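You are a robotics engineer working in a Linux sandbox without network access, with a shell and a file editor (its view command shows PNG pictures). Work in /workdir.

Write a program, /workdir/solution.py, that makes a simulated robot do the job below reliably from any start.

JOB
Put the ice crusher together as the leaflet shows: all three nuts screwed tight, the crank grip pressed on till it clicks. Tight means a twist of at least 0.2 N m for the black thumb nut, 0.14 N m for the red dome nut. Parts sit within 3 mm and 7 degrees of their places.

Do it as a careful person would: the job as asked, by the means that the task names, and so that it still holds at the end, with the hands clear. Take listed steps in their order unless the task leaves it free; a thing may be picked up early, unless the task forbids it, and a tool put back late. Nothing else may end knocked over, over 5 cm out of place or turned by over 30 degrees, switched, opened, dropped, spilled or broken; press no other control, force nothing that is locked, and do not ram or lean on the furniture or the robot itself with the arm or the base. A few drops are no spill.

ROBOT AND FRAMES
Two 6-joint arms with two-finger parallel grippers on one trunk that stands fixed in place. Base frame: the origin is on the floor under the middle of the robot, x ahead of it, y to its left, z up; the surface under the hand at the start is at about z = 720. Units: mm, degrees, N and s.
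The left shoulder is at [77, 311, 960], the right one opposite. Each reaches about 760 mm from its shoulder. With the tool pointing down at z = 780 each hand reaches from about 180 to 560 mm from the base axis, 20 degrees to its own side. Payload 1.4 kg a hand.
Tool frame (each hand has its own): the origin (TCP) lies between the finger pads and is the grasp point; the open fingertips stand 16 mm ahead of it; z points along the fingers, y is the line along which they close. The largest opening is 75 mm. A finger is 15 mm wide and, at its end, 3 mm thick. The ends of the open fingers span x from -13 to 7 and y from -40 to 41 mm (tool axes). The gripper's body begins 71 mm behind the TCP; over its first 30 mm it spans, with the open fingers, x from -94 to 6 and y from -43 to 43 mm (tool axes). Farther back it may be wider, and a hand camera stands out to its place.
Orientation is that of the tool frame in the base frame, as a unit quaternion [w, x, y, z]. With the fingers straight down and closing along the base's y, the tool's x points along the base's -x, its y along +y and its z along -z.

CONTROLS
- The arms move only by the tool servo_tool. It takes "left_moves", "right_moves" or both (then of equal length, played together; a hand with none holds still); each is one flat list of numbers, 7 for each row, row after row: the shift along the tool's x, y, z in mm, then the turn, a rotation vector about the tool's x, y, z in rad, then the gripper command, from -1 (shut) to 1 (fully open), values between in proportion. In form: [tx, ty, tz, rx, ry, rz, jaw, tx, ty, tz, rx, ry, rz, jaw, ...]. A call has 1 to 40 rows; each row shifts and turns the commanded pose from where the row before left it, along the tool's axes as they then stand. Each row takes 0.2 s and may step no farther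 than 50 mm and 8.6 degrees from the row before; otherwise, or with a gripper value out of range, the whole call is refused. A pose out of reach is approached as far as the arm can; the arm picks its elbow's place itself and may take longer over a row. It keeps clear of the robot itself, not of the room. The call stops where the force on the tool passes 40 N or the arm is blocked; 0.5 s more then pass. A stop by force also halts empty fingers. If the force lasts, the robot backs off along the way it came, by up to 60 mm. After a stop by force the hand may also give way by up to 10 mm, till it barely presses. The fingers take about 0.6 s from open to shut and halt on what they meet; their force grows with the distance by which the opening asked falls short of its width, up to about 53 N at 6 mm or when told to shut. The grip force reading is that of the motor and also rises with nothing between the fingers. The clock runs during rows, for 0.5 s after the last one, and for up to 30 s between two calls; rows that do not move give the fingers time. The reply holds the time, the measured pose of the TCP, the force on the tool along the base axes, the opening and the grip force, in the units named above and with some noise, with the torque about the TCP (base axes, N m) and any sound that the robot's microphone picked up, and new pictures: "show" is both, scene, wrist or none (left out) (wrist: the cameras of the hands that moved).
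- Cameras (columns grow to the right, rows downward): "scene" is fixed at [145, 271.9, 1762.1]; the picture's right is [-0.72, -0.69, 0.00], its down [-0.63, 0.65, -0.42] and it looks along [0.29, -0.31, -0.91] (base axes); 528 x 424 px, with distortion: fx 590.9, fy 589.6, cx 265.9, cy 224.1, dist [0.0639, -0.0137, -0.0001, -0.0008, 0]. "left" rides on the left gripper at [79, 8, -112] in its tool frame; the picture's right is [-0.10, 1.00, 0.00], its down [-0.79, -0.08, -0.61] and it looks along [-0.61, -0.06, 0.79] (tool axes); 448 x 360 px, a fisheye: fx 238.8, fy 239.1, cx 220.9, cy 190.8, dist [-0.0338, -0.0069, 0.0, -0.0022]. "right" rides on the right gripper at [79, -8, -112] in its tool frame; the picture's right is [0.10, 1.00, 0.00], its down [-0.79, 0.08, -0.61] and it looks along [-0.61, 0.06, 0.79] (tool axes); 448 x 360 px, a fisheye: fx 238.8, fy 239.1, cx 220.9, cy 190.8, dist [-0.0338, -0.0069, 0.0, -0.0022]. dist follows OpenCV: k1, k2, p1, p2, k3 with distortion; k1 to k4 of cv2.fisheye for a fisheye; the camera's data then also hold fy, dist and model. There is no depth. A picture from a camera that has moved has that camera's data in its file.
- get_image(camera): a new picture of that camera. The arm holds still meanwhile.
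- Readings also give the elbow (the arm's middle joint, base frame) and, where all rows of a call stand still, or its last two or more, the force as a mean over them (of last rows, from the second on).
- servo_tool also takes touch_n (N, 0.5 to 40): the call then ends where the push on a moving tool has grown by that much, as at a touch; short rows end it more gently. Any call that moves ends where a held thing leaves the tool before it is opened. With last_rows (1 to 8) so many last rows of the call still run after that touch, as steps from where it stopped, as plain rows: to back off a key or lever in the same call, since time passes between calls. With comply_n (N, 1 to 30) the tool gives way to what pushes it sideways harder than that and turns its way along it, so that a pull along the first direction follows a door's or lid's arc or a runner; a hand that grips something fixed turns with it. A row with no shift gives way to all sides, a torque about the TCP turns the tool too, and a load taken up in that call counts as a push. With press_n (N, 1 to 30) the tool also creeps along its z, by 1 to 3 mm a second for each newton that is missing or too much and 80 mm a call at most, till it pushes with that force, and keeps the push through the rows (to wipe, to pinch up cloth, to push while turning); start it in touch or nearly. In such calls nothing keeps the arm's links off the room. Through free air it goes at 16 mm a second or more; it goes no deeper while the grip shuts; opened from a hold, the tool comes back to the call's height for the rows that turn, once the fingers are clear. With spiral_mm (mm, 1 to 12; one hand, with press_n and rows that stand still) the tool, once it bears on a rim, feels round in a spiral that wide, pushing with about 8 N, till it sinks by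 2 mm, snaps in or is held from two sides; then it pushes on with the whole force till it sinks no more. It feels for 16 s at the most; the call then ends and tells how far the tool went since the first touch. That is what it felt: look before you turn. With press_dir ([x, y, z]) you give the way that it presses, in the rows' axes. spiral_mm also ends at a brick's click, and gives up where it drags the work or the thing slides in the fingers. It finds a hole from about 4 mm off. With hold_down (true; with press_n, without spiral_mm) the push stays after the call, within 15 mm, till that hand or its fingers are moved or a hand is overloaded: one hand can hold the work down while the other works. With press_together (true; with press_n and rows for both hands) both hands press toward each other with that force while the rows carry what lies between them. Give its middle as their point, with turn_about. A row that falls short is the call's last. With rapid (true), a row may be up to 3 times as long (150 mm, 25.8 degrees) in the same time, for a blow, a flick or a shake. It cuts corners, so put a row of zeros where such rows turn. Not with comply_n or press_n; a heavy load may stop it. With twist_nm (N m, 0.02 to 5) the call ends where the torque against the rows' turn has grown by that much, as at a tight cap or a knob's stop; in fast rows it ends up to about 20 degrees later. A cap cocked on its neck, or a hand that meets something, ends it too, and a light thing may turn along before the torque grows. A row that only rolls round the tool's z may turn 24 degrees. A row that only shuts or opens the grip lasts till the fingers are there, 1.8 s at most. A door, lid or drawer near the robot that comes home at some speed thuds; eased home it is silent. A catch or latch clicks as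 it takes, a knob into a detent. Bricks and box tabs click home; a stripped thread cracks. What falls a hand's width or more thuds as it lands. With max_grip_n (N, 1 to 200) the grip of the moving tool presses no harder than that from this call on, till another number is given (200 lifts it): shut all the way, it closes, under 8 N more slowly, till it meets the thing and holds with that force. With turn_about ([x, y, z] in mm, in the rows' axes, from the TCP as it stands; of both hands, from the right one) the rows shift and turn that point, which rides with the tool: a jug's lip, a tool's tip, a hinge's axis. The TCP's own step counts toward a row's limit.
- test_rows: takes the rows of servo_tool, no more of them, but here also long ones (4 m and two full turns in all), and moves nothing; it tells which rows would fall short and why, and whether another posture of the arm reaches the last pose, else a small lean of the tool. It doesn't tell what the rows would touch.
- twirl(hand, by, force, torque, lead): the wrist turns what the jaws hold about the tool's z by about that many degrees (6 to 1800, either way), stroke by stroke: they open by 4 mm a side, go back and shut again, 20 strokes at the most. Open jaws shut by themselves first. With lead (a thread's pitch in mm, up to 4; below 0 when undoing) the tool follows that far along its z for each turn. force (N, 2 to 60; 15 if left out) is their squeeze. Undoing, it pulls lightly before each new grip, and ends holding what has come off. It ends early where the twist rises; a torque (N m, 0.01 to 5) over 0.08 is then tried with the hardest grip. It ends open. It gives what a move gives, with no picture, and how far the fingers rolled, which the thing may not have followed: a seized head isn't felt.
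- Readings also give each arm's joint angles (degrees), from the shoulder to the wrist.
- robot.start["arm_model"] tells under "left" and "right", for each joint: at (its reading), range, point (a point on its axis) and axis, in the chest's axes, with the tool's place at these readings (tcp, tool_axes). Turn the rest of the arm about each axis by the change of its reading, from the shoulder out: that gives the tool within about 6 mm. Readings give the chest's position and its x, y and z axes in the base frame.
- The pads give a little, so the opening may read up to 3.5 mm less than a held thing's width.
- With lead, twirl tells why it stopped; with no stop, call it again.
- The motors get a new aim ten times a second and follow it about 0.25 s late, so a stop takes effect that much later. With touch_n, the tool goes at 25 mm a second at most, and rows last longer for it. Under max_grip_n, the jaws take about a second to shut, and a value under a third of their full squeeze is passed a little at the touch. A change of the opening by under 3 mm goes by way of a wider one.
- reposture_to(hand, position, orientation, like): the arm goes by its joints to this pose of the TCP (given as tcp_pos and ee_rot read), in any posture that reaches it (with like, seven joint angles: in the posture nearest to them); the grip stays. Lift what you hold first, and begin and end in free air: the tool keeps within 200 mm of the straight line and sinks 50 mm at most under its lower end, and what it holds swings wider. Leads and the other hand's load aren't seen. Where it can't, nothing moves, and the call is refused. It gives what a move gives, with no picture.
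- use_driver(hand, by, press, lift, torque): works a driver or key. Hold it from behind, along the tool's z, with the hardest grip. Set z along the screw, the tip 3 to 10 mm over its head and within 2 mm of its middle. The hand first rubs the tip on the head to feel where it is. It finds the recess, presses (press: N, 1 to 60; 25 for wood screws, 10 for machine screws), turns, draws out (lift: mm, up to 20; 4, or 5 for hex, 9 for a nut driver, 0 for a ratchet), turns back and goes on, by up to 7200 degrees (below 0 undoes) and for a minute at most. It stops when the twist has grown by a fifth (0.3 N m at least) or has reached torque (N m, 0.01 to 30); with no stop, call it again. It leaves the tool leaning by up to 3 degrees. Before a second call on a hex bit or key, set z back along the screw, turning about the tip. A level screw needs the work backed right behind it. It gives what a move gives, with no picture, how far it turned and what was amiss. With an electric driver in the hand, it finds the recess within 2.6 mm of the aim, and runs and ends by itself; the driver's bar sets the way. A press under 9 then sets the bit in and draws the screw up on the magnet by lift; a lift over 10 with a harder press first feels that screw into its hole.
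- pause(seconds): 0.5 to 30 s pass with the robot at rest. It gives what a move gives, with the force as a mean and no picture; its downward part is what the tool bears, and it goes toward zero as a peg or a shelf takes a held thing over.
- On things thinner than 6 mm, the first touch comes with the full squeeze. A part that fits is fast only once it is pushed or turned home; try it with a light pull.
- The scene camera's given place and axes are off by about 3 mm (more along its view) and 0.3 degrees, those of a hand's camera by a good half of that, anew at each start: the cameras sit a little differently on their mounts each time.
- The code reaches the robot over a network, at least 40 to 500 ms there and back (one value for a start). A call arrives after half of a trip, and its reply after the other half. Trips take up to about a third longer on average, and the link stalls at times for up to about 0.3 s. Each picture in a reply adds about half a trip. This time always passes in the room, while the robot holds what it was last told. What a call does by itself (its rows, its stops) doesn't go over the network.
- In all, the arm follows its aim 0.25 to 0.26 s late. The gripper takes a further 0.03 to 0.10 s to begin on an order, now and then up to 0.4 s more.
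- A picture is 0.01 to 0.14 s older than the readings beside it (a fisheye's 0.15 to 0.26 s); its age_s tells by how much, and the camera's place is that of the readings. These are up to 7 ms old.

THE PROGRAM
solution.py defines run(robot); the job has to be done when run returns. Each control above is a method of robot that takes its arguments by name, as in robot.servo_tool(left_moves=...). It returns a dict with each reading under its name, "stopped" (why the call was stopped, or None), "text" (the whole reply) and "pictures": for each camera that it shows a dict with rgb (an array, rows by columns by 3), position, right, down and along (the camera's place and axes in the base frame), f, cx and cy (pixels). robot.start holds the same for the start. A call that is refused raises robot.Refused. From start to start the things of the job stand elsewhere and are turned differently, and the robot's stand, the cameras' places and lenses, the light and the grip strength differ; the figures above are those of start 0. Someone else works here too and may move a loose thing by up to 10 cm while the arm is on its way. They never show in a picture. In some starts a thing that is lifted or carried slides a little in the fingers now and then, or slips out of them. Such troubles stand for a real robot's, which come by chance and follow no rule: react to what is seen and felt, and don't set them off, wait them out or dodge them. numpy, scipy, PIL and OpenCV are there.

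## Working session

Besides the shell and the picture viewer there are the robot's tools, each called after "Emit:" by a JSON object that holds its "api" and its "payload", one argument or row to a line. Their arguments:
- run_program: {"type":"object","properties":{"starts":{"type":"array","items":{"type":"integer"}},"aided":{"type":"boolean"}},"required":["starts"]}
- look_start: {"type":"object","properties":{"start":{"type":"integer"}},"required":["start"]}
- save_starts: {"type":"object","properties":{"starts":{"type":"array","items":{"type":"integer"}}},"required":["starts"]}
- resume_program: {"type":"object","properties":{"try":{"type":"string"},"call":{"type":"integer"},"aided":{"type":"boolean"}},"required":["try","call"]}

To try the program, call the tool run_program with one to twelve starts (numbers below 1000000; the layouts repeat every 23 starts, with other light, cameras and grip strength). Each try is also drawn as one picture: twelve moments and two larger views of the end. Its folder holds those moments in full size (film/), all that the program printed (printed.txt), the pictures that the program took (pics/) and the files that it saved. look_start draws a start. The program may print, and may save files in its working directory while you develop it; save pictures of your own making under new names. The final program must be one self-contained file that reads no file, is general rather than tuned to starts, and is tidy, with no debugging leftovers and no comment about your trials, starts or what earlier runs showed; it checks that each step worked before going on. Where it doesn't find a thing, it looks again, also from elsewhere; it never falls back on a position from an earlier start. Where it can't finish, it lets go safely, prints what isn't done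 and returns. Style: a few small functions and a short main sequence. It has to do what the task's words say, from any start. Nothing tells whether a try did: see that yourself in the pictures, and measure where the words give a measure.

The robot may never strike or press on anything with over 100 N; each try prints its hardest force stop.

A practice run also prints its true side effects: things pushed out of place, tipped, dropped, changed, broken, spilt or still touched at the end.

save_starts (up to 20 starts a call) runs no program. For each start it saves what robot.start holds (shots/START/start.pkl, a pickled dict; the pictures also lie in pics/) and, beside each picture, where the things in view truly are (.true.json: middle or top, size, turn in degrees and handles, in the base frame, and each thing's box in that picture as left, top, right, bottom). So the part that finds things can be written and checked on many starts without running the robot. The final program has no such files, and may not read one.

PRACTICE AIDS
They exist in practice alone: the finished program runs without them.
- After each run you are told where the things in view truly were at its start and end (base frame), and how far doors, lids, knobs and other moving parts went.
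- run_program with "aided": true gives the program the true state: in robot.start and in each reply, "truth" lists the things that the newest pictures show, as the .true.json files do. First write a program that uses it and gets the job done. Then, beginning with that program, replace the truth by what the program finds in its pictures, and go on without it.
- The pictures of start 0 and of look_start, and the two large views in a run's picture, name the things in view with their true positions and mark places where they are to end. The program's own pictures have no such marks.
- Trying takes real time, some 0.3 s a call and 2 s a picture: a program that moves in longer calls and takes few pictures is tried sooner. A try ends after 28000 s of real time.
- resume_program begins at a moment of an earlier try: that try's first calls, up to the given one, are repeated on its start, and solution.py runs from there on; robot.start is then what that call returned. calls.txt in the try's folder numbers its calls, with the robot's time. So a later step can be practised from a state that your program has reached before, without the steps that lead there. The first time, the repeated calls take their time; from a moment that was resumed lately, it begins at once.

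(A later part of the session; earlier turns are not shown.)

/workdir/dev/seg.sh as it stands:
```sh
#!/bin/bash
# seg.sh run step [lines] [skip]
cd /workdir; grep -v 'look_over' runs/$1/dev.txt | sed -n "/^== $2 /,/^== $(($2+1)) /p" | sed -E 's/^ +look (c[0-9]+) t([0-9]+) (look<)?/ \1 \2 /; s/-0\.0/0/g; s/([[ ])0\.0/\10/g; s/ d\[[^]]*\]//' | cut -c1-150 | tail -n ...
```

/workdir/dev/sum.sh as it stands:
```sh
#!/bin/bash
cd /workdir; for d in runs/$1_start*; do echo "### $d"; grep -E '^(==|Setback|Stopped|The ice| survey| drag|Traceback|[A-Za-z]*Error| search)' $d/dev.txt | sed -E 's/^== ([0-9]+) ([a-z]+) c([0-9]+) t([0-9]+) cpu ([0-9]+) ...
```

Emit:
{"api": "run_program", "payload": {
  "starts": [0,1,3,4,5,8,14,15,16,17,19,22],
  "aided": true
}}

```text
start 0: the program ran to its end; ended at 1362 s after 609 calls; force stops 0; side effects: none; picture: runs/031_start0/film.png
truly, at the start (base frame, mm): crusher stand middle [482.0, 14.0, 803.0], turned -90.0 degrees; steel catch cup middle [540.0, 184.0, 763.0], turned 3.0 degrees; red mill housing middle [467.0, 259.0, 792.0], turned 0.0 degrees; brass bush middle [618.0, 175.0, 726.0], turned -36.0 degrees; toothed ring middle [326.0, 73.0, 748.0], turned 4.0 degrees; toothed rotor middle [596.0, 11.0, 769.0], turned -100.0 degrees; white hopper middle [467.0, -231.0, 754.0], turned 0.0 degrees; blue hopper lid middle [347.0, -151.0, 741.0], turned 180.0 degrees; crank arm middle [263.0, -52.0, 738.0], turned 124.0 degrees; black thumb nut middle [333.0, -17.0, 736.0], turned -151.0 degrees; black thumb nut middle [427.0, 160.0, 736.0], turned 49.0 degrees; red dome nut middle [236.0, -173.0, 730.0], turned 64.0 degrees; black crank grip middle [587.0, 120.0, 737.0], turned -174.0 degrees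; crusher parts board middle [422.0, 14.0, 724.0], turned -90.0 degrees; teal t-shirt middle [490.0, 478.0, 734.0]; folded teal t-shirt middle [402.0, -485.0, 749.0], turned 1.0 degrees
truly, at the end (base frame, mm): crusher stand middle [482.0, 14.0, 803.0], turned -90.0 degrees; steel catch cup middle [483.0, 14.0, 779.0], turned 4.0 degrees; red mill housing middle [482.0, 15.0, 882.0], turned -90.0 degrees; toothed rotor middle [482.0, 15.0, 886.0], turned -47.0 degrees; white hopper middle [481.0, 15.0, 878.0], turned 102.0 degrees; blue hopper lid middle [482.0, 15.0, 909.0], turned -149.0 degrees; crank arm middle [490.0, 44.0, 934.0], turned 73.0 degrees; black thumb nut middle [482.0, -64.0, 878.0], turned -166.0 degrees; black thumb nut middle [482.0, 92.0, 878.0], turned 34.0 degrees; red dome nut middle [236.0, -173.0, 730.0], turned 64.0 degrees; black crank grip middle [587.0, 120.0, 737.0], turned -174.0 degrees; folded teal t-shirt middle [402.0, -485.0, 749.0], turned 1.0 degrees; folded teal t-shirt middle [397.0, -467.0, 729.0], turned -1.0 degrees; teal t-shirt middle [490.0, 478.0, 734.0]

start 1: the program ran to its end; ended at 1279 s after 620 calls; force stops 0; side effects: none; picture: runs/031_start1/film.png
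truly, at the start (base frame, mm): crusher stand middle [482.0, -36.0, 803.0], turned -90.0 degrees; steel catch cup middle [333.0, 194.0, 763.0], turned 16.0 degrees; red mill housing middle [467.0, 209.0, 792.0], turned 0.0 degrees; brass bush middle [472.0, 149.0, 735.0], turned 129.0 degrees; toothed ring middle [287.0, 351.0, 739.0], turned 69.0 degrees; toothed rotor middle [529.0, 115.0, 778.0], turned 99.0 degrees; white hopper middle [467.0, -281.0, 754.0], turned 0.0 degrees; blue hopper lid middle [300.0, -187.0, 741.0], turned 19.0 degrees; crank arm middle [278.0, -45.0, 740.0], turned 154.0 degrees; black thumb nut middle [606.0, -154.0, 728.0], turned -31.0 degrees; black thumb nut middle [611.0, -36.0, 728.0], turned 95.0 degrees; red dome nut middle [391.0, -105.0, 739.0], turned -17.0 degrees; black crank grip middle [407.0, 42.0, 746.0], turned -128.0 degrees; crusher parts board middle [422.0, -36.0, 724.0], turned -90.0 degrees; teal t-shirt middle [490.0, 428.0, 734.0]
truly, at the end (base frame, mm): crusher stand middle [482.0, -36.0, 803.0], turned -90.0 degrees; steel catch cup middle [483.0, -36.0, 779.0], turned -29.0 degrees; red mill housing middle [482.0, -37.0, 882.0], turned -90.0 degrees; white hopper middle [482.0, -37.0, 878.0], turned 90.0 degrees; blue hopper lid middle [483.0, -37.0, 909.0], turned 48.0 degrees; crank arm middle [484.0, -6.0, 935.0], turned 86.0 degrees; black thumb nut middle [482.0, -114.0, 878.0], turned -18.0 degrees; black thumb nut middle [482.0, 42.0, 878.0], turned 126.0 degrees; red dome nut middle [482.0, -37.0, 946.0], turned -26.0 degrees; black crank grip middle [486.0, 27.0, 950.0], turned -156.0 degrees; folded teal t-shirt middle [402.0, -535.0, 749.0], turned 1.0 degrees; folded teal t-shirt middle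 [397.0, -517.0, 729.0], turned -1.0 degrees; teal t-shirt middle [490.0, 428.0, 734.0]

start 3: the program ran to its end; ended at 1438 s after 646 calls; force stops 0; side effects: none; picture: runs/031_start3/film.png
truly, at the start (base frame, mm): crusher stand middle [457.0, -366.0, 803.0], turned -135.0 degrees; steel catch cup middle [504.0, -180.0, 763.0], turned -123.0 degrees; red mill housing middle [651.0, -273.0, 792.0], turned 142.0 degrees; brass bush middle [395.0, -280.0, 735.0], turned 68.0 degrees; toothed ring middle [509.0, -58.0, 748.0], turned 99.0 degrees; toothed rotor middle [442.0, -237.0, 778.0], turned 15.0 degrees; white hopper middle [350.0, -527.0, 754.0], turned -32.0 degrees; blue hopper lid middle [245.0, -387.0, 741.0], turned 135.0 degrees; crank arm middle [315.0, -223.0, 740.0], turned 145.0 degrees; black thumb nut middle [350.0, -330.0, 736.0], turned 146.0 degrees; black thumb nut middle [565.0, -469.0, 728.0], turned -65.0 degrees; red dome nut middle [178.0, -371.0, 739.0], turned 116.0 degrees; black crank grip middle [397.0, -89.0, 737.0], turned -135.0 degrees; crusher parts board middle [415.0, -324.0, 724.0], turned -135.0 degrees
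truly, at the end (base frame, mm): crusher stand middle [457.0, -367.0, 803.0], turned -134.0 degrees; steel catch cup middle [457.0, -366.0, 779.0], turned -167.0 degrees; red mill housing middle [456.0, -367.0, 882.0], turned 46.0 degrees; toothed ring middle [456.0, -367.0, 842.0], turned 55.0 degrees; toothed rotor middle [457.0, -367.0, 886.0], turned -14.0 degrees; white hopper middle [456.0, -367.0, 878.0], turned 45.0 degrees; blue hopper lid middle [331.0, -317.0, 748.0], turned 133.0 degrees; crank arm middle [315.0, -223.0, 740.0], turned 145.0 degrees; black thumb nut middle [565.0, -469.0, 728.0], turned -65.0 degrees; red dome nut middle [179.0, -373.0, 739.0], turned 111.0 degrees; black crank grip middle [397.0, -89.0, 737.0], turned -135.0 degrees; crusher parts board middle [415.0, -324.0, 724.0], turned -135.0 degrees; folded teal t-shirt middle [48.0, -662.0, 749.0], turned -44.0 degrees; folded teal t-shirt middle [56.0, -646.0, 729.0], turned -46.0 degrees

start 4: the program ran to its end; ended at 1991 s after 821 calls; force stops 0; side effects: none; picture: runs/031_start4/film.png
truly, at the start (base frame, mm): crusher stand middle [501.0, 22.0, 803.0], turned -113.0 degrees; steel catch cup middle [283.0, 193.0, 763.0], turned -95.0 degrees; red mill housing middle [417.0, 259.0, 792.0], turned 0.0 degrees; brass bush middle [572.0, 176.0, 726.0], turned 69.0 degrees; toothed ring middle [203.0, 279.0, 745.0], turned 139.0 degrees; toothed rotor middle [467.0, 169.0, 778.0], turned 180.0 degrees; white hopper middle [417.0, -231.0, 754.0], turned 0.0 degrees; blue hopper lid middle [340.0, -95.0, 741.0], turned 1.0 degrees; crank arm middle [360.0, 84.0, 740.0], turned 117.0 degrees; black thumb nut middle [187.0, -95.0, 728.0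], turned -169.0 degrees; black thumb nut middle [208.0, 43.0, 732.0], turned 89.0 degrees; red dome nut middle [189.0, -228.0, 730.0], turned 129.0 degrees; black crank grip middle [203.0, 119.0, 737.0], turned 75.0 degrees; crusher parts board middle [372.0, 14.0, 724.0], turned -90.0 degrees; folded teal t-shirt middle [352.0, -485.0, 749.0], turned 1.0 degrees; folded teal t-shirt middle [347.0, -467.0, 729.0], turned -1.0 degrees
truly, at the end (base frame, mm): crusher stand middle [433.0, 50.0, 803.0], turned -92.0 degrees; steel catch cup middle [433.0, 51.0, 779.0], turned -97.0 degrees; red mill housing middle [433.0, 51.0, 882.0], turned -93.0 degrees; white hopper middle [433.0, 51.0, 878.0], turned 87.0 degrees; blue hopper lid middle [433.0, 51.0, 909.0], turned 57.0 degrees; crank arm middle [434.0, 82.0, 935.0], turned 88.0 degrees; black thumb nut middle [430.0, -28.0, 878.0], turned 54.0 degrees; black thumb nut middle [436.0, 128.0, 878.0], turned -63.0 degrees; red dome nut middle [433.0, 51.0, 946.0], turned -99.0 degrees; black crank grip middle [435.0, 115.0, 950.0], turned 7.0 degrees; folded teal t-shirt middle [352.0, -485.0, 749.0], turned 1.0 degrees; folded teal t-shirt middle [347.0, -467.0, 729.0], turned -1.0 degrees; teal t-shirt middle [440.0, 478.0, 734.0]

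start 5: the program ran to its end; ended at 1526 s after 690 calls; force stops 0; side effects: none; picture: runs/031_start5/film.png
truly, at the start (base frame, mm): crusher stand middle [482.0, 14.0, 803.0], turned -90.0 degrees; steel catch cup middle [597.0, 96.0, 758.0], turned 79.0 degrees; red mill housing middle [467.0, 259.0, 792.0], turned 0.0 degrees; brass bush middle [333.0, -64.0, 735.0], turned 111.0 degrees; toothed ring middle [247.0, 221.0, 744.0], turned 2.0 degrees; toothed rotor middle [401.0, 181.0, 778.0], turned -98.0 degrees; white hopper middle [467.0, -231.0, 754.0], turned 0.0 degrees; blue hopper lid middle [347.0, -151.0, 741.0], turned 180.0 degrees; crank arm middle [301.0, -24.0, 740.0], turned -176.0 degrees; black thumb nut middle [609.0, 175.0, 728.0], turned 76.0 degrees; black thumb nut middle [235.0, -118.0, 727.0], turned -122.0 degrees; red dome nut middle [252.0, -209.0, 730.0], turned 78.0 degrees; black crank grip middle [309.0, 87.0, 746.0], turned -108.0 degrees; crusher parts board middle [422.0, 14.0, 724.0], turned -90.0 degrees; folded teal t-shirt middle [402.0, -485.0, 749.0], turned 1.0 degrees; folded teal t-shirt middle [397.0, -467.0, 729.0], turned -1.0 degrees
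truly, at the end (base frame, mm): crusher stand middle [482.0, 14.0, 803.0], turned -90.0 degrees; steel catch cup middle [483.0, 14.0, 779.0], turned 78.0 degrees; red mill housing middle [482.0, 13.0, 882.0], turned -91.0 degrees; white hopper middle [482.0, 13.0, 878.0], turned 89.0 degrees; blue hopper lid middle [482.0, 13.0, 909.0], turned -151.0 degrees; crank arm middle [481.0, 44.0, 935.0], turned 91.0 degrees; black thumb nut middle [482.0, 92.0, 878.0], turned 61.0 degrees; black thumb nut middle [482.0, -64.0, 878.0], turned 33.0 degrees; red dome nut middle [482.0, 13.0, 946.0], turned -177.0 degrees; black crank grip middle [481.0, 77.0, 950.0], turned -98.0 degrees; folded teal t-shirt middle [402.0, -485.0, 749.0], turned 1.0 degrees; folded teal t-shirt middle [397.0, -467.0, 729.0], turned -1.0 degrees; teal t-shirt middle [490.0, 478.0, 734.0]

start 8: the program ran to its end; ended at 1219 s after 571 calls; force stops 0; side effects: none; picture: runs/031_start8/film.png
truly, at the start (base frame, mm): crusher stand middle [428.0, -124.0, 803.0], turned 49.0 degrees; steel catch cup middle [427.0, 130.0, 763.0], turned -144.0 degrees; red mill housing middle [590.0, -24.0, 792.0], turned 132.0 degrees; brass bush middle [393.0, 200.0, 726.0], turned 131.0 degrees; toothed ring middle [466.0, 247.0, 745.0], turned 82.0 degrees; toothed rotor middle [274.0, 15.0, 778.0], turned -156.0 degrees; white hopper middle [238.0, -281.0, 754.0], turned -45.0 degrees; blue hopper lid middle [210.0, -140.0, 741.0], turned 135.0 degrees; crank arm middle [349.0, -28.0, 740.0], turned 118.0 degrees; black thumb nut middle [360.0, -383.0, 728.0], turned -109.0 degrees; black thumb nut middle [173.0, -20.0, 728.0], turned 146.0 degrees; red dome nut middle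 [426.0, -258.0, 735.0], turned -160.0 degrees; black crank grip middle [568.0, -158.0, 737.0], turned 100.0 degrees; crusher parts board middle [379.0, -76.0, 724.0], turned -135.0 degrees; leaflet middle [607.0, -341.0, 853.0], turned -136.0 degrees; folded teal t-shirt middle [12.0, -415.0, 749.0], turned -44.0 degrees
truly, at the end (base frame, mm): crusher stand middle [428.0, -124.0, 803.0], turned 49.0 degrees; steel catch cup middle [429.0, -123.0, 779.0], turned -155.0 degrees; red mill housing middle [428.0, -123.0, 882.0], turned 49.0 degrees; toothed rotor middle [428.0, -123.0, 886.0], turned 174.0 degrees; white hopper middle [428.0, -124.0, 878.0], turned 49.0 degrees; blue hopper lid middle [428.0, -124.0, 909.0], turned -131.0 degrees; crank arm middle [447.0, -99.0, 935.0], turned 51.0 degrees; black thumb nut middle [377.0, -183.0, 878.0], turned -106.0 degrees; black thumb nut middle [479.0, -64.0, 878.0], turned 165.0 degrees; red dome nut middle [428.0, -123.0, 946.0], turned -97.0 degrees; black crank grip middle [468.0, -73.0, 950.0], turned 115.0 degrees; teal t-shirt middle [254.0, -655.0, 733.0]; folded teal t-shirt middle [12.0, -415.0, 749.0], turned -44.0 degrees; folded teal t-shirt middle [21.0, -399.0, 729.0], turned -46.0 degrees; leaflet middle [607.0, -341.0, 853.0], turned -136.0 degrees

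start 14: the program ran to its end; ended at 2001 s after 869 calls; force stops 0; side effects: mill grip is still touched; picture: runs/031_start14/film.png
truly, at the start (base frame, mm): crusher stand middle [482.0, 14.0, 803.0], turned -90.0 degrees; steel catch cup middle [452.0, 179.0, 763.0], turned 85.0 degrees; red mill housing middle [467.0, 259.0, 792.0], turned 0.0 degrees; brass bush middle [443.0, -144.0, 735.0], turned -153.0 degrees; toothed ring middle [333.0, 212.0, 748.0], turned 161.0 degrees; toothed rotor middle [591.0, 100.0, 769.0], turned 40.0 degrees; white hopper middle [467.0, -231.0, 754.0], turned 0.0 degrees; blue hopper lid middle [347.0, -151.0, 741.0], turned 180.0 degrees; crank arm middle [311.0, 116.0, 740.0], turned 50.0 degrees; black thumb nut middle [589.0, -13.0, 732.0], turned -85.0 degrees; black thumb nut middle [378.0, -22.0, 736.0], turned -2.0 degrees; red dome nut middle [298.0, -212.0, 739.0], turned -148.0 degrees; black crank grip middle [545.0, -103.0, 746.0], turned 123.0 degrees; crusher parts board middle [422.0, 14.0, 724.0], turned -90.0 degrees; folded teal t-shirt middle [402.0, -485.0, 749.0], turned 1.0 degrees; folded teal t-shirt middle [397.0, -467.0, 729.0], turned -1.0 degrees
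truly, at the end (base frame, mm): crusher stand middle [483.0, 13.0, 803.0], turned -90.0 degrees; steel catch cup middle [482.0, 13.0, 779.0], turned 85.0 degrees; red mill housing middle [482.0, 12.0, 882.0], turned -90.0 degrees; toothed rotor middle [482.0, 12.0, 886.0], turned 13.0 degrees; white hopper middle [482.0, 12.0, 878.0], turned 90.0 degrees; blue hopper lid middle [482.0, 13.0, 909.0], turned -149.0 degrees; crank arm middle [494.0, 40.0, 935.0], turned 68.0 degrees; black thumb nut middle [483.0, 91.0, 878.0], turned -56.0 degrees; black thumb nut middle [482.0, -65.0, 878.0], turned -16.0 degrees; red dome nut middle [482.0, 12.0, 946.0], turned -114.0 degrees; black crank grip middle [503.0, 70.0, 970.0], turned 62.0 degrees; crusher parts board middle [423.0, 13.0, 724.0], turned -90.0 degrees; leaflet middle [775.0, 68.0, 853.0], turned -88.0 degrees; teal t-shirt middle [490.0, 478.0, 734.0]

start 15: the program ran to its end; ended at 1500 s after 744 calls; force stops 0; side effects: none; picture: runs/031_start15/film.png
truly, at the start (base frame, mm): crusher stand middle [637.0, 32.0, 803.0], turned 140.0 degrees; steel catch cup middle [497.0, 174.0, 763.0], turned 180.0 degrees; red mill housing middle [567.0, 259.0, 792.0], turned 0.0 degrees; brass bush middle [347.0, 227.0, 726.0], turned -29.0 degrees; toothed ring middle [414.0, 254.0, 748.0], turned 180.0 degrees; toothed rotor middle [400.0, 386.0, 769.0], turned -74.0 degrees; white hopper middle [567.0, -231.0, 754.0], turned 0.0 degrees; blue hopper lid middle [447.0, -151.0, 741.0], turned 180.0 degrees; crank arm middle [447.0, 44.0, 740.0], turned 172.0 degrees; black thumb nut middle [705.0, -251.0, 728.0], turned 84.0 degrees; black thumb nut middle [381.0, -56.0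, 736.0], turned 95.0 degrees; red dome nut middle [605.0, -141.0, 739.0], turned 134.0 degrees; black crank grip middle [330.0, 116.0, 737.0], turned -124.0 degrees; crusher parts board middle [522.0, 14.0, 724.0], turned -90.0 degrees
truly, at the end (base frame, mm): crusher stand middle [491.0, 8.0, 803.0], turned 90.0 degrees; steel catch cup middle [491.0, 9.0, 779.0], turned -176.0 degrees; red mill housing middle [490.0, 9.0, 882.0], turned -91.0 degrees; white hopper middle [491.0, 9.0, 878.0], turned 89.0 degrees; blue hopper lid middle [491.0, 9.0, 909.0], turned -165.0 degrees; crank arm middle [490.0, 40.0, 935.0], turned 90.0 degrees; black thumb nut middle [491.0, 86.0, 878.0], turned 82.0 degrees; black thumb nut middle [490.0, -70.0, 878.0], turned 78.0 degrees; red dome nut middle [490.0, 9.0, 946.0], turned 151.0 degrees; black crank grip middle [490.0, 73.0, 950.0], turned -131.0 degrees; folded teal t-shirt middle [502.0, -485.0, 749.0], turned 1.0 degrees; folded teal t-shirt middle [497.0, -468.0, 729.0], turned -1.0 degrees; teal t-shirt middle [590.0, 478.0, 734.0]

start 16: the program ran to its end; ended at 1513 s after 665 calls; force stops 0; side effects: none; picture: runs/031_start16/film.png
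truly, at the start (base frame, mm): crusher stand middle [482.0, 14.0, 803.0], turned -90.0 degrees; steel catch cup middle [381.0, 160.0, 763.0], turned 87.0 degrees; red mill housing middle [467.0, 259.0, 792.0], turned 0.0 degrees; brass bush middle [286.0, -51.0, 735.0], turned 26.0 degrees; toothed ring middle [287.0, 39.0, 748.0], turned -133.0 degrees; toothed rotor middle [612.0, 84.0, 769.0], turned 147.0 degrees; white hopper middle [467.0, -231.0, 754.0], turned 0.0 degrees; blue hopper lid middle [347.0, -151.0, 741.0], turned 180.0 degrees; crank arm middle [591.0, -41.0, 734.0], turned -77.0 degrees; black thumb nut middle [488.0, 190.0, 736.0], turned -2.0 degrees; black thumb nut middle [538.0, -104.0, 736.0], turned -95.0 degrees; red dome nut middle [401.0, -13.0, 739.0], turned 100.0 degrees; black crank grip middle [280.0, -191.0, 746.0], turned 45.0 degrees; crusher parts board middle [422.0, 14.0, 724.0], turned -90.0 degrees; folded teal t-shirt middle [402.0, -485.0, 749.0], turned 1.0 degrees; folded teal t-shirt middle [397.0, -467.0, 729.0], turned -1.0 degrees
truly, at the end (base frame, mm): crusher stand middle [482.0, 14.0, 803.0], turned -90.0 degrees; steel catch cup middle [483.0, 14.0, 779.0], turned 102.0 degrees; red mill housing middle [482.0, 14.0, 882.0], turned -90.0 degrees; toothed rotor middle [482.0, 14.0, 886.0], turned 148.0 degrees; white hopper middle [482.0, 14.0, 878.0], turned 90.0 degrees; blue hopper lid middle [482.0, 14.0, 909.0], turned -149.0 degrees; crank arm middle [481.0, -17.0, 935.0], turned -92.0 degrees; black thumb nut middle [482.0, 92.0, 878.0], turned -16.0 degrees; black thumb nut middle [482.0, -64.0, 878.0], turned -157.0 degrees; red dome nut middle [482.0, 14.0, 946.0], turned 151.0 degrees;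 black crank grip middle [480.0, -50.0, 950.0], turned 60.0 degrees; folded teal t-shirt middle [402.0, -485.0, 749.0], turned 1.0 degrees; folded teal t-shirt middle [397.0, -467.0, 729.0], turned -1.0 degrees; teal t-shirt middle [490.0, 478.0, 734.0]

start 17: the program ran to its end; ended at 1203 s after 567 calls; force stops 0; side effects: none; picture: runs/031_start17/film.png
truly, at the start (base frame, mm): crusher stand middle [430.0, -403.0, 803.0], turned 45.0 degrees; steel catch cup middle [488.0, -192.0, 763.0], turned -122.0 degrees; red mill housing middle [657.0, -272.0, 792.0], turned -90.0 degrees; brass bush middle [466.0, -105.0, 735.0], turned 87.0 degrees; toothed ring middle [601.0, -135.0, 748.0], turned -142.0 degrees; toothed rotor middle [546.0, -465.0, 769.0], turned 17.0 degrees; white hopper middle [273.0, -529.0, 754.0], turned -45.0 degrees; blue hopper lid middle [245.0, -387.0, 741.0], turned 135.0 degrees; crank arm middle [410.0, -288.0, 740.0], turned 45.0 degrees; black thumb nut middle [389.0, -622.0, 728.0], turned 173.0 degrees; black thumb nut middle [339.0, -158.0, 728.0], turned -122.0 degrees; red dome nut middle [188.0, -351.0, 739.0], turned -106.0 degrees; black crank grip middle [240.0, -253.0, 737.0], turned -159.0 degrees; crusher parts board middle [415.0, -324.0, 724.0], turned -135.0 degrees; leaflet middle [577.0, -645.0, 853.0], turned -131.0 degrees
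truly, at the end (base frame, mm): crusher stand middle [430.0, -403.0, 803.0], turned 45.0 degrees; steel catch cup middle [430.0, -402.0, 779.0], turned -167.0 degrees; red mill housing middle [430.0, -404.0, 882.0], turned -136.0 degrees; brass bush middle [430.0, -404.0, 831.0], turned 43.0 degrees; toothed ring middle [429.0, -403.0, 842.0], turned -175.0 degrees; toothed rotor middle [430.0, -403.0, 886.0], turned -13.0 degrees; white hopper middle [430.0, -404.0, 878.0], turned 44.0 degrees; blue hopper lid middle [429.0, -404.0, 909.0], turned -151.0 degrees; crank arm middle [452.0, -382.0, 935.0], turned 43.0 degrees; black thumb nut middle [375.0, -458.0, 878.0], turned -171.0 degrees; black thumb nut middle [486.0, -348.0, 878.0], turned -78.0 degrees; red dome nut middle [430.0, -404.0, 946.0], turned -105.0 degrees; black crank grip middle [476.0, -359.0, 950.0], turned 146.0 degrees; crusher parts board middle [415.0, -324.0, 724.0], turned -135.0 degrees; folded teal t-shirt middle [48.0, -662.0, 749.0], turned -44.0 degrees; folded teal t-shirt middle [56.0, -646.0, 729.0], turned -46.0 degrees

start 19: the program ran to its end; ended at 476 s after 212 calls; force stops 0; side effects: none; picture: runs/031_start19/film.png
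truly, at the start (base frame, mm): crusher stand middle [644.0, 1.0, 801.0], turned -174.0 degrees; steel catch cup middle [663.0, 171.0, 763.0], turned 56.0 degrees; red mill housing middle [567.0, 259.0, 792.0], turned 0.0 degrees; brass bush middle [353.0, 105.0, 726.0], turned 144.0 degrees; toothed ring middle [429.0, 259.0, 748.0], turned -81.0 degrees; toothed rotor middle [456.0, 122.0, 778.0], turned 56.0 degrees; white hopper middle [567.0, -231.0, 754.0], turned 0.0 degrees; blue hopper lid middle [447.0, -151.0, 741.0], turned 180.0 degrees; crank arm middle [465.0, 24.0, 740.0], turned 155.0 degrees; black thumb nut middle [506.0, -39.0, 736.0], turned -75.0 degrees; black thumb nut middle [574.0, -109.0, 736.0], turned -44.0 degrees; red dome nut middle [457.0, -62.0, 739.0], turned -24.0 degrees; black crank grip middle [353.0, 201.0, 737.0], turned 115.0 degrees; crusher parts board middle [522.0, 14.0, 724.0], turned -90.0 degrees; folded teal t-shirt middle [502.0, -485.0, 749.0], turned 1.0 degrees; folded teal t-shirt middle [497.0, -468.0, 729.0], turned -1.0 degrees
truly, at the end (base frame, mm): crusher stand middle [644.0, 1.0, 801.0], turned -174.0 degrees; steel catch cup middle [663.0, 171.0, 763.0], turned 56.0 degrees; red mill housing middle [567.0, 259.0, 792.0], turned 0.0 degrees; brass bush middle [353.0, 105.0, 726.0], turned 144.0 degrees; toothed ring middle [429.0, 259.0, 748.0], turned -81.0 degrees; toothed rotor middle [404.0, -70.0, 778.0], turned 41.0 degrees; white hopper middle [567.0, -231.0, 754.0], turned 0.0 degrees; blue hopper lid middle [447.0, -151.0, 741.0], turned 180.0 degrees; crank arm middle [423.0, -7.0, 740.0], turned 155.0 degrees; black thumb nut middle [402.0, 62.0, 736.0], turned -61.0 degrees; black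 thumb nut middle [574.0, -109.0, 736.0], turned -44.0 degrees; red dome nut middle [457.0, -62.0, 739.0], turned -24.0 degrees; black crank grip middle [353.0, 201.0, 737.0], turned 115.0 degrees; folded teal t-shirt middle [502.0, -485.0, 749.0], turned 1.0 degrees; folded teal t-shirt middle [497.0, -468.0, 729.0], turned -1.0 degrees; teal t-shirt middle [590.0, 478.0, 734.0]

start 22: the program ran to its end; ended at 1568 s after 702 calls; force stops 0; side effects: none; picture: runs/031_start22/film.png
truly, at the start (base frame, mm): crusher stand middle [482.0, 14.0, 803.0], turned -90.0 degrees; steel catch cup middle [254.0, 48.0, 759.0], turned 116.0 degrees; red mill housing middle [363.0, 206.0, 792.0], turned 0.0 degrees; brass bush middle [438.0, -112.0, 735.0], turned 23.0 degrees; toothed ring middle [268.0, 306.0, 745.0], turned -14.0 degrees; toothed rotor middle [346.0, 282.0, 778.0], turned 33.0 degrees; white hopper middle [467.0, -231.0, 754.0], turned 0.0 degrees; blue hopper lid middle [356.0, -88.0, 741.0], turned -170.0 degrees; crank arm middle [591.0, -88.0, 736.0], turned 69.0 degrees; black thumb nut middle [600.0, -3.0, 728.0], turned -76.0 degrees; black thumb nut middle [620.0, 67.0, 728.0], turned 20.0 degrees; red dome nut middle [247.0, -86.0, 730.0], turned 35.0 degrees; black crank grip middle [274.0, 127.0, 746.0], turned 128.0 degrees; crusher parts board middle [422.0, 14.0, 724.0], turned -90.0 degrees; folded teal t-shirt middle [402.0, -485.0, 749.0], turned 1.0 degrees; folded teal t-shirt middle [397.0, -467.0, 729.0], turned -1.0 degrees
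truly, at the end (base frame, mm): crusher stand middle [483.0, 14.0, 803.0], turned -90.0 degrees; steel catch cup middle [483.0, 15.0, 779.0], turned -3.0 degrees; red mill housing middle [482.0, 14.0, 882.0], turned -91.0 degrees; white hopper middle [483.0, 14.0, 878.0], turned 90.0 degrees; blue hopper lid middle [483.0, 14.0, 909.0], turned -140.0 degrees; crank arm middle [486.0, 45.0, 935.0], turned 83.0 degrees; black thumb nut middle [482.0, -64.0, 878.0], turned -92.0 degrees; black thumb nut middle [483.0, 92.0, 878.0], turned 17.0 degrees; red dome nut middle [482.0, 14.0, 946.0], turned 141.0 degrees; black crank grip middle [490.0, 77.0, 950.0], turned 161.0 degrees; folded teal t-shirt middle [402.0, -485.0, 749.0], turned 1.0 degrees; folded teal t-shirt middle [397.0, -467.0, 729.0], turned -1.0 degrees; teal t-shirt middle [490.0, 478.0, 734.0]
```

```bash
cd /workdir; bash dev/sum.sh 031 1500
```

```text
### runs/031_start0
 search bush c39 t103  survey c82 t223 stand 1 cup 2 housing 3 bush 2 ring 2 rotor 1 hopper 4 nut 2 nut 1 lid 3 crank 4 (tilt 14/17) dome 3 grip 2 [0 cup c82 t223] [1 housing c114 t321] [2 bush c144 t385] [3 ring c170 t434] [4 rotor c200 t501] [5 hopper c236 t577] [6 nut c270 t643] [7 nut c299 t700] [8 lid c331 t770] [9 crank c371 t850] Setback: the crank does not sit right. Setback: the fingers missed the crank.  search crank c492 t1101 Setback: no hand can take the crank.  search crank c516 t1157 Setback: no hand can take the crank.  search crank c542 t1213 Setback: no hand can take the crank.  search crank c564 t1256 Setback: no hand can take the crank.  search crank c588 t1313 Setback: no hand can take the crank. Stopped: the crank could not be fitted. Not done: crank, dome, grip. 

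### runs/031_start1
 survey c44 t110 stand 2 cup 5 housing 3 bush 2 ring 1 rotor 3 hopper 2 nut 3 nut 2 lid 0 crank 1 (tilt 1/8) dome 1 grip 1 [0 cup c44 t110] [1 housing c76 t188] [2 bush c112 t260] [3 ring c143 t317] [4 rotor c172 t370] [5 hopper c204 t431] [6 nut c234 t490] [7 nut c270 t561] [8 lid c300 t615] [9 crank c338 t687] [10 dome c387 t782] [11 grip c583 t1210] The ice crusher is put together. 

### runs/031_start14
 survey c46 t139 stand 5 cup 8 housing 8 bush 5 ring 5 rotor 7 hopper 6 nut 3 nut 7 (tilt 90/88) lid 3 crank 2 dome 5 grip 7 [0 cup c46 t139] [1 housing c76 t230] [2 bush c104 t294] [3 ring c128 t343] [4 rotor c157 t409] [5 hopper c193 t488] [6 nut c226 t559] [7 nut c296 t702] [8 lid c328 t770] [9 crank c364 t847] Setback: the crank does not go on.  search crank c563 t1299 [10 dome c624 t1439] [11 grip c815 t1890] Stopped: CAP 

### runs/031_start15
 survey c44 t117 stand 3 cup 2 housing 2 bush 3 ring 3 rotor 4 hopper 4 nut 4 nut 4 lid 3 crank 4 dome 3 grip 3 [0 cup c44 t117]  drag c66 t168 [633.7 32.9] -41 to [488.7 13.9] -91  drag c88 t201 [590.9 51.9] 151 to [488.7 13.9] -91  drag c105 t232 [562.5 34.4] -50 to [488.7 13.9] -91  drag c124 t268 [538.4 15.0] -69 to [488.7 13.9] -91  drag c140 t302 [510.6 4.4] -89 to [488.7 13.9] -91  drag c157 t339 [497.2 -1.6] -97 to [488.7 13.9] -91 [1 housing c206 t456] [2 bush c237 t516] [3 ring c266 t572] [4 rotor c297 t628] [5 hopper c325 t676] [6 nut c354 t727] [7 nut c380 t776] [8 lid c415 t839] [9 crank c458 t916] [10 dome c510 t1018] [11 grip c698 t1413] The ice crusher is put together. 

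### runs/031_start16
 survey c44 t125 stand 4 cup 7 housing 7 bush 2 ring 3 rotor 5 hopper 3 nut 6 nut 3 lid 1 crank 7 (tilt 28/28) dome 2 grip 2 [0 cup c44 t125] [1 housing c70 t204] [2 bush c101 t272] [3 ring c129 t339] [4 rotor c156 t397] [5 hopper c187 t462] [6 nut c218 t529] [7 nut c245 t583] [8 lid c274 t645] [9 crank c307 t714] Setback: no hand can take the crank.  search crank c320 t742 Setback: the crank does not go on.  search crank c383 t876 [10 dome c439 t990] [11 grip c635 t1456] The ice crusher is put together. 

### runs/031_start17
 survey c40 t108 stand 3 cup 4 housing 3 bush 2 ring 2 rotor 2 hopper 3 nut 3 nut 2 lid 2 crank 2 dome 4 (tilt 0/11) grip 3 [0 cup c40 t108] [1 housing c70 t183] [2 bush c100 t242] [3 ring c128 t295] [4 rotor c152 t341] [5 hopper c186 t404] [6 nut c215 t468] [7 nut c243 t524] [8 lid c272 t578] [9 crank c314 t656] [10 dome c356 t734] [11 grip c518 t1111] Setback: the grip is not where it should be.  search grip c526 t1129 The ice crusher is put together. 

### runs/031_start19
 survey c44 t115 stand 3 cup 3 housing 2 bush 3 ring 4 rotor 3 hopper 3 nut 3 nut 1 lid 5 crank 1 dome 3 grip 4 [0 cup c44 t115] Setback: the crank is not where it should be.  search cup c99 t227 Setback: the crank is not where it should be.  search cup c116 t261 Setback: the crank is not where it should be.  search cup c133 t296 Setback: the crank is not where it should be.  search cup c154 t347 Setback: the crank is not where it should be.  search cup c177 t400 Setback: the crank is not where it should be.  search cup c194 t434 Setback: the crank is not where it should be. Stopped: the cup could not be fitted. Not done: cup, housing, bush, ring, rotor, hopper, nut, nut, lid, crank, dome, grip. 

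### runs/031_start22
 survey c42 t115 stand 2 cup 3 (tilt 15/14) housing 1 bush 3 ring 3 (tilt 12/13) rotor 2 hopper 5 nut 2 nut 2 lid 3 crank 2 (tilt 14/11) dome 4 grip 3 [0 cup c42 t115] [1 housing c70 t205] [2 bush c131 t342] [3 ring c161 t411] [4 rotor c193 t472] [5 hopper c223 t533] [6 nut c249 t585] [7 nut c278 t636] [8 lid c307 t692] [9 crank c341 t764] [10 dome c449 t980] [11 grip c639 t1436] The ice crusher is put together. 

### runs/031_start3
 survey c43 t120 stand 3 cup 6 housing 1 bush 4 ring 6 rotor 3 hopper 5 nut 4 nut 5 lid 6 crank 6 (tilt 0/5) dome 9 (tilt 0/90) grip 5 [0 cup c43 t120] Setback: the dome is not where it should be.  search cup c51 t162 Setback: the dome is not where it should be. Setback: the dome has slipped out.  search cup c83 t240 [1 housing c146 t377] [2 bush c180 t442] [3 ring c211 t508] [4 rotor c239 t561] [5 hopper c263 t607] [6 nut c295 t666] Setback: the nut is not where it should be.  search nut c305 t688 Setback: the nut is nowhere to be seen.  search nut c370 t836 Setback: the nut is nowhere to be seen.  search nut c436 t978 Setback: the nut is nowhere to be seen.  search nut c502 t1118 Setback: the nut is nowhere to be seen.  search nut c567 t1261 Setback: no hand can take the nut.  search nut c585 t1302 Setback: the nut is nowhere to be seen. Stopped: the nut could not be fitted. Not done: nut, nut, lid, crank, dome, grip. 

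### runs/031_start4
 survey c44 t134 stand 1 cup 2 housing 3 bush 3 ring 4 (tilt 11/11) rotor 2 hopper 2 nut 3 nut 2 (tilt 90/89) lid 2 crank 2 dome 2 grip 2 [0 cup c44 t134] Setback: the rotor did not come up.  search cup c60 t183  drag c86 t241 [500.4 21.9] 67 to [431.2 62.8] 90  drag c101 t279 [478.3 39.7] 84 to [431.2 62.8] 90  drag c117 t306 [451.5 61.4] 102 to [431.2 62.8] 90 [1 housing c167 t429] [2 bush c202 t522] [3 ring c226 t579] [4 rotor c272 t687]  search rotor c277 t696 [5 hopper c316 t787] [6 nut c347 t857] [7 nut c412 t1000] [8 lid c462 t1114] Setback: the lid is not where it should be.  search lid c474 t1152 [9 crank c523 t1255] [10 dome c606 t1444] [11 grip c773 t1881] The ice crusher is put together. 

### runs/031_start5
 survey c46 t130 stand 4 cup 4 (tilt 12/12) housing 3 bush 4 ring 2 (tilt 10/8) rotor 3 hopper 5 nut 4 (tilt 180/178) nut 3 lid 4 crank 4 dome 4 grip 2 [0 cup c46 t130] [1 housing c78 t220] [2 bush c105 t279] [3 ring c129 t331] [4 rotor c170 t415] [5 hopper c206 t487] [6 nut c230 t535] [7 nut c264 t603] [8 lid c337 t766] [9 crank c378 t848] Setback: the crank has slipped out.  search crank c403 t898 [10 dome c477 t1055] [11 grip c655 t1457] The ice crusher is put together. 

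### runs/031_start8
 survey c44 t121 stand 9 cup 11 housing 10 bush 11 ring 10 (tilt 11/11) rotor 7 hopper 8 nut 9 nut 8 lid 8 crank 8 dome 9 (tilt 27/24) grip 9 [0 cup c44 t121] [1 housing c92 t232] [2 bush c126 t295] [3 ring c162 t369] [4 rotor c193 t431] [5 hopper c223 t494] [6 nut c252 t550] [7 nut c280 t603] [8 lid c307 t654] [9 crank c347 t729] [10 dome c404 t841] [11 grip c540 t1166] The ice crusher is put together. 
```

```bash
cd /workdir; bash dev/seg.sh 031_start19 0 70; cat src/80_find.py
```

```text
== 0 cup c44 t115 cpu 84
 take rotor c44 t115 left pitch 30 at [453.6 124.5 729.0] q [-23.  29. 113.   8.  -3.   4.]
 c49 139 glance l rotor sup 0.75 err[-2.8 0.3 0] tilt 0/0
 c51 142 glance l rotor sup 0.52 err[-2.4 -0.5 0] tilt 0/0
 c55 148 glance l rotor sup 0.47 err[-1.5 0.2 0.8] tilt 0/0
  width 18.4
 set_down rotor c55 t148 [396.3 -64.2 803.1] pitch 30
 c58 152 set_down l rotor sup 0.50 err[-5.5 0.7 1.9] tilt 1/1
 c64 161 glance l rotor sup 0.64 err[-4.6 -0.4 0.9] tilt 0/0
 take nut c64 t161 right pitch 30 at [503.6 -39.3 729.0] q [30. 54. 83. 16. -1.  3.]
 c69 178 glance r nut sup 0.83 err[-2.4 -0.5 0.5] tilt 0/0
 c74 184 glance r nut sup 0.72 err[-2.4 -0.6 0.5] tilt 0/0
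 c79 192 glance r nut sup 0.52 err[-3.3 -0.8 0.3] tilt 1/1
  width 23.0
 set_down nut c79 t192 [396.3 61.5 747.6] pitch 30
 c82 196 set_down r nut sup 0.65 err[-2.0 0.2 -0.8] tilt 0/1
 c87 203 glance r nut sup 0.82 err[-2.3 -0.2 -0.1] tilt 0/0
 take crank c87 t203 left pitch 30 at [490.9 11.4 729.0] q [-38.  55.  80.  21.  20. -42.]
 c92 218 glance l crank sup 00 err[41.0 30.6 0] tilt 0/0 yaw 1
Setback: the crank is not where it should be.
 c99 227 glance l stand sup 0.48 err[-3.4 -0.3 1.5] tilt 1/0
 search cup c99 t227
 detect cup True c108 t242 [661.7 170.6 729.4] tilt 1 best 0.68
 take crank c108 t242 left pitch 42 at [490.9 11.4 729.0] q [-31.  48. 101. -10. -15.  16.]
 c111 255 glance l crank sup 00 err[41.0 30.6 0] tilt 0/0 yaw 1
Setback: the crank is not where it should be.
 c116 261 glance l stand sup 0.42 err[-3.3 -0.9 1.5] tilt 1/0
 search cup c116 t261
 detect cup True c125 t276 [662.2 170.4 729.5] tilt 1 best 0.68
 take crank c125 t276 left pitch 52 at [490.9 11.4 729.0] q [-29.  48. 110. -29. -19.  13.]
 c128 290 glance l crank sup 01 err[41.6 30.8 0] tilt 0/0 yaw 0
Setback: the crank is not where it should be.
 c133 296 glance l stand sup 0.45 err[-3.0 -1.0 1.5] tilt 1/0
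 search cup c133 t296
 detect cup True c142 t313 [661.5 170.3 729.3] tilt 1 best 0.69
 take crank c142 t313 right pitch 42 at [491.4 11.5 729.0] q [ 40.  54.  88.   4. -23.  30.]
 c147 333 glance r crank sup 00 err[41.7 30.8 0] tilt 0/0 yaw 0
Setback: the crank is not where it should be.
 c154 347 glance l stand sup 0.47 err[-3.1 -1.0 1.5] tilt 1/0
 search cup c154 t347
 detect cup True c163 t364 [662.0 170.2 729.4] tilt 1 best 0.69
 take crank c163 t364 right pitch 52 at [491.5 11.5 729.0] q [ 42.  53.  98. -14. -29.  27.]
 c168 384 glance r crank sup 00 err[41.6 30.8 0] tilt 0/0 yaw 0
Setback: the crank is not where it should be.
 c177 400 glance l stand sup 0.47 err[-3.1 -1.2 1.5] tilt 1/0
 search cup c177 t400
 detect cup True c186 t417 [661.8 170.1 729.4] tilt 1 best 0.69
 take crank c186 t417 left pitch 42 at [491.4 11.4 729.0] q [-41.  51.  92.   4.  29. -40.]
 c189 428 glance l crank sup 00 err[41.6 30.8 0] tilt 0/0 yaw 0
Setback: the crank is not where it should be.
 c194 434 glance l stand sup 0.43 err[-3.1 -1.3 1.5] tilt 1/0
 search cup c194 t434
 detect cup True c203 t451 [662.0 170.3 729.4] tilt 1 best 0.70
 take crank c203 t451 left pitch 52 at [491.4 11.4 729.0] q [-43.  51. 101. -13.  36. -38.]
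 c206 464 glance l crank sup 00 err[41.7 30.8 0] tilt 0/0 yaw 0
Setback: the crank is not where it should be.
Stopped: the cup could not be fitted. Not done: cup, housing, bush, ring, rotor, hopper, nut, nut, lid, crank, dome, grip.
# ---------------------------------------------------------------- finding things

LAYERS = np.array([3, 7, 11, 15, 20, 26, 32, 38, 48, 58, 68, 82, 96, 112])
PLAIN = .25                             # the least support for a thing that is newly found
FALLS = {'nut': (90, 180), 'dome': (90, 180), 'cup': (90,), 'bush': (90,), 'ring': (90,), 'rotor': (90,), 'grip': (90,)}
EASIEST_FIRST = ('stand', 'housing', 'lid', 'hopper', 'bush', 'dome', 'grip', 'nut', 'ring', 'cup', 'crank', 'rotor')
Find = collections.namedtuple('Find', 'support T edges score')


def attitudes(body, tilt):
    """The poses in which a body may lie with its axis tilted so far and its middle over the origin."""
    lying = spin(1, tilt) @ shift(*-body.middle)
    lying = raised(lying, -moved(lying, body.skin)[:, 2].min())
    yaws = range(0, 360 if body.name == 'crank' or tilt == 90 else 180 if body.name in WINGED else 1, 20 if tilt else 6)
    return [spin(2, yaw) @ lying for yaw in yaws]


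class Lattice:
    """Points over the table, and how well some views agree on a material at them, apart from the known parts."""

    def __init__(self, bench, views, half=(470, 240), step=4):
        self.views, self.frame, self.step, self.maps = views, bench.board.T, step, {}
        self.floor = moved(self.frame, np.mgrid[-half[0]:half[0]:step, -half[1]:half[1]:step, :1][..., 0].transpose(1, 2, 0))
        self.floor[..., 2] = bench.ground(self.floor.reshape(-1, 3)).reshape(self.floor.shape[:2])
        self.shown = [np.float32(view.usable & ~view.covered(bench.known, 1)) for view in views]
        self.table = (self.agreement('wood', 0) > .4).sum(0) > 15 if bench.board.info is not None else True

    def agreement(self, look, layer):
        if (look, layer) not in self.maps:
            total, count = np.log(.1), 1
            for view, shown in zip(self.views, self.shown):
                pixels = view.project(self.floor + LAYERS[layer] * UP)
                weight = 2 * lookup(shown, pixels)
                total, count = total + weight * lookup(view.materials[look], pixels), count + weight
            self.maps[look, layer] = np.exp(total / count)
        return self.maps[look, layer]

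    def match(self, skins, turn):
        """For each place: how much better a body, so turned, agrees with the views than the space around it does."""
        skins = [(look, moved(turn, skin)) for look, skin in skins]
        reach, score = int(max(abs(skin[:, :2]).max() for _, skin in skins) / self.step) + 5, 0
        shapes = {look: np.zeros((len(LAYERS), 2 * reach + 1, 2 * reach + 1), bool) for look, _ in skins}
        for look, skin in skins:
            i, j = (skin[:, :2] / self.step + reach).round().astype(int).T
            shapes[look][abs(skin[:, 2:] - LAYERS).argmin(1), i, j] = True
        solid = np.any(list(shapes.values()), axis=0)
        halo = ndimage.maximum_filter(solid, (1, 7, 7)) & ~ndimage.maximum_filter(solid, 3)
        for look, shape in shapes.items():
            for k in np.flatnonzero(shape.any((1, 2))):
                kernel = shape[k] - halo[k] * min(shape[k].sum() / halo[k].sum().clip(1), 1.)
                score = score + cv2.filter2D(self.agreement(look, k), -1, kernel, borderType=cv2.BORDER_REPLICATE)
        return score / solid.sum()

    def candidates(self, body, tilt, count):
        """The likeliest poses of a body whose axis is tilted so far, each with its score."""
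        skins = [(s.look, s.skin(self.step * .7)) for s in body.solids if s.look in TINTS]
        turns = attitudes(body, tilt)
        scores = np.array([self.match(skins, turn) for turn in turns])
        best = scores.max(0) * (np.maximum.accumulate(np.atleast_1d(self.table)))
        peaks = sorted(np.argwhere(best == ndimage.maximum_filter(best, 9)), key=lambda cell: -best[tuple(cell)])
        return [(best[i, j], pose(self.floor[i, j], self.frame[:3, :3]) @ turns[scores[:, i, j].argmax()])
                for i, j in peaks[:count]]


def leanings(bench, part, T):
    """The ways in which a part at about this pose may rest: flat, or leaning on the board's edge."""
    skin = moved(T, part.skin)
    out = moved(inv(bench.board.T), skin.mean(0))[:2] / [299, 149]
    axis = bench.board.T[:3, :3] @ np.cross(UP, np.r_[np.sign(out) * (abs(out) == abs(out).max()), 0])
    for lean in (0, 12, 24) if np.ptp(bench.ground(skin)) and part.name != 'stand' else (0,):
        leant = from_twist(np.r_[skin.mean(0), lean * axis]) @ shift(*-skin.mean(0)) @ T
        points = moved(leant, part.skin)
        yield raised(leant, (bench.ground(points) - points[:, 2]).max())


def verify(bench, views, part, T, score):
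    """Fits a part to the nearest views from a first guess."""
    middle = moved(T, part.middle)
    views = [view for view in views if view.holds(view.project(middle[None]))[0]]
    views = sorted(views, key=lambda view: np.linalg.norm(view.camera.T[:3, 3] - middle))[:4]
    own = adjoint(inv(T) @ shift(*middle))
    part.put(T, None, np.linalg.inv(own @ np.diag([4, 4, 1, 3, 3, 6]) ** 2 @ own.T))
    for view in views:
        view.bodies = [bench.board, *bench.known]
    fit(views, [part], [part], (5, 3, 2))
    return Find(support(views, part), part.local, (evidence(views, part) - .25).sum(), score)


def detect(bench, views, part):
    """Looks for a part all over some views; tells whether it is found."""
    before = part.T
    part.put(before)
    lattice, tilts = Lattice(bench, views), (0, *FALLS.get(part.name, ()))
    guesses = [guess for tilt in tilts for guess in lattice.candidates(part, tilt, 3 if tilt else 7)]
    least = .35 * max(score for score, _ in guesses)
    finds = [verify(bench, views, part, trial, score)
             for score, T in guesses if score >= least for trial in leanings(bench, part, T)]
    taken = cKDTree(Room(bench, part).points)
    finds = [find for find in finds if np.mean(taken.query(moved(find.T, part.skin))[0] < 4) < .2]
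    bench.results = finds
    best = max(finds, key=lambda find: find.support + find.score / 2, default=None)
    if best is None or best.support < PLAIN:
        part.put(before)
        return False
    rivals = [find for find in finds if np.linalg.norm(moved(find.T - best.T, part.middle)) < 12]
    middle = moved(best.T, part.middle)
    if part.radius < 25 and any(45 < tilt_of(find.T) < 135 and find.support > .7 * best.support for find in rivals):
        floor = shift(*middle[:2], bench.ground(middle[None])[0])
        rivals += [verify(bench, views, part, floor @ T, 0) for T in attitudes(part, 90)]
    bench.results = finds + rivals
    bench.lay(part, max(rivals, key=lambda find: find.edges).T)
    return True


def overview(bench):
    """Views from high up, which need nothing to be known."""
    views = []
    for arm in bench.arms:
        for turn, reach in ((15, 270), (-35, 340)):
            bench.visit(arm, arm.model.shoulder @ spin(2, turn * arm.sign) @ shift(reach, 0, 15) @ aimed(0, 0))
            view = bench.shoot(arm)
            sweep([view], arm.camera, arm.fingers)
            fit([view], [arm.camera], arm.fingers, (6, 4, 2))
            views.append(view.freeze(arm, bench.chest))
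    return views


def find_board(bench, views):
    """Finds the board, and by it the true poses from which the views were taken."""
    bench.board.put(shift(430, 0, TABLE) @ spin(2, -90))
    T = Lattice(bench, views, (750, 380), 8).candidates(bench.board, 0, 1)[0][1]
    T = pose((*T[:2, 3], TABLE), T[:3, :3]) @ spin(2, 180 * (T[:2, 1] @ T[:2, 3] < 0))
    free, results = [bench.board] + [view.camera.parent for view in views], []
    for guess in (0, -30, 30):
        bench.board.put(T @ shift(guess), None, firmness(40, 40, .05, .05, .05, 8))
        for view, hand in zip(views, free[1:]):
            view.bodies, hand.local = [bench.board], hand.belief
        for reaches in ((12, 8, 5), (8, 5, 3, 2)):
            for view, hand in zip(views, free[1:]):
                sweep([view], hand)
            fit(views, free, None, reaches)
        offs = [(to_twist(inv(hand.belief) @ hand.local), hand.info) for hand in free[1:]]
        doubt = sum(off @ info @ off for off, info in offs) / 250
        results.append((support(views, bench.board) - doubt, [body.local for body in free]))
    found, poses = max(results, key=lambda result: result[0])
    for body, local in zip(free, poses):
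        body.local = local
    if found < .2:
        raise Setback('the board is nowhere to be seen')


def look_over(bench, points, skip=0, distances=(230, 270)):
    """Views onto some points of the table."""
    views, plans = [], []
    for point in points:
        with contextlib.suppress(Setback):
            plans.append(choose_view(bench, point, bench.arms, skip, distances))
    for arm, T in sorted(plans, key=lambda plan: plan[0].sign):
        with contextlib.suppress(Setback):
            bench.visit(arm, T)
            views.append(bench.look(arm).freeze(arm, bench.chest))
    return views


def all_over(bench):
    return moved(bench.board.T, np.array(list(itertools.product((-230, 0, 230), (-100, 100), [0]))))


def make_sure(bench, views, part):
    """Which way up a nut or a fallen part lies shows only from close by; tells whether it is still found."""
    if part.name != 'nut' and tilt_of(part.T) < 45:
        return True
    return detect(bench, views + look_over(bench, [moved(part.T, part.middle)], 0, (45, 80, 130, 200)), part)


def search(bench, part):
    """Finds a part that is not where it was: nearby at first, then all over the table."""
    near, views = np.r_[part.T[:2, 3], BOARD + 70 * (part.name == 'stand')], []
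    part.put(part.T)
    for attempt in range(4):
        around = near + np.array([(0, 0, 0), (-50, 80, 0), (-50, -80, 0)])
        views += look_over(bench, all_over(bench) if attempt % 2 else around, attempt // 2)
        if views and detect(bench, views, part) and make_sure(bench, views, part):
            return
    raise Setback(f'the {part.name} is nowhere to be seen')


def survey(bench):
    """Finds the board and the stand from high up, and then all the parts from nearer."""
    views = overview(bench)
    find_board(bench, views)
    for part in bench.parts:
        part.put(bench.board.T)
    detect(bench, views, bench.part('stand'))
    views += look_over(bench, all_over(bench))
    parts = sorted(bench.parts, key=lambda part: EASIEST_FIRST.index(part.name))
    for part in parts:
        detect(bench, views, part)
    for part in parts:
        if part not in bench.known or not make_sure(bench, views, part):
            with contextlib.suppress(Setback):
                search(bench, part)
```

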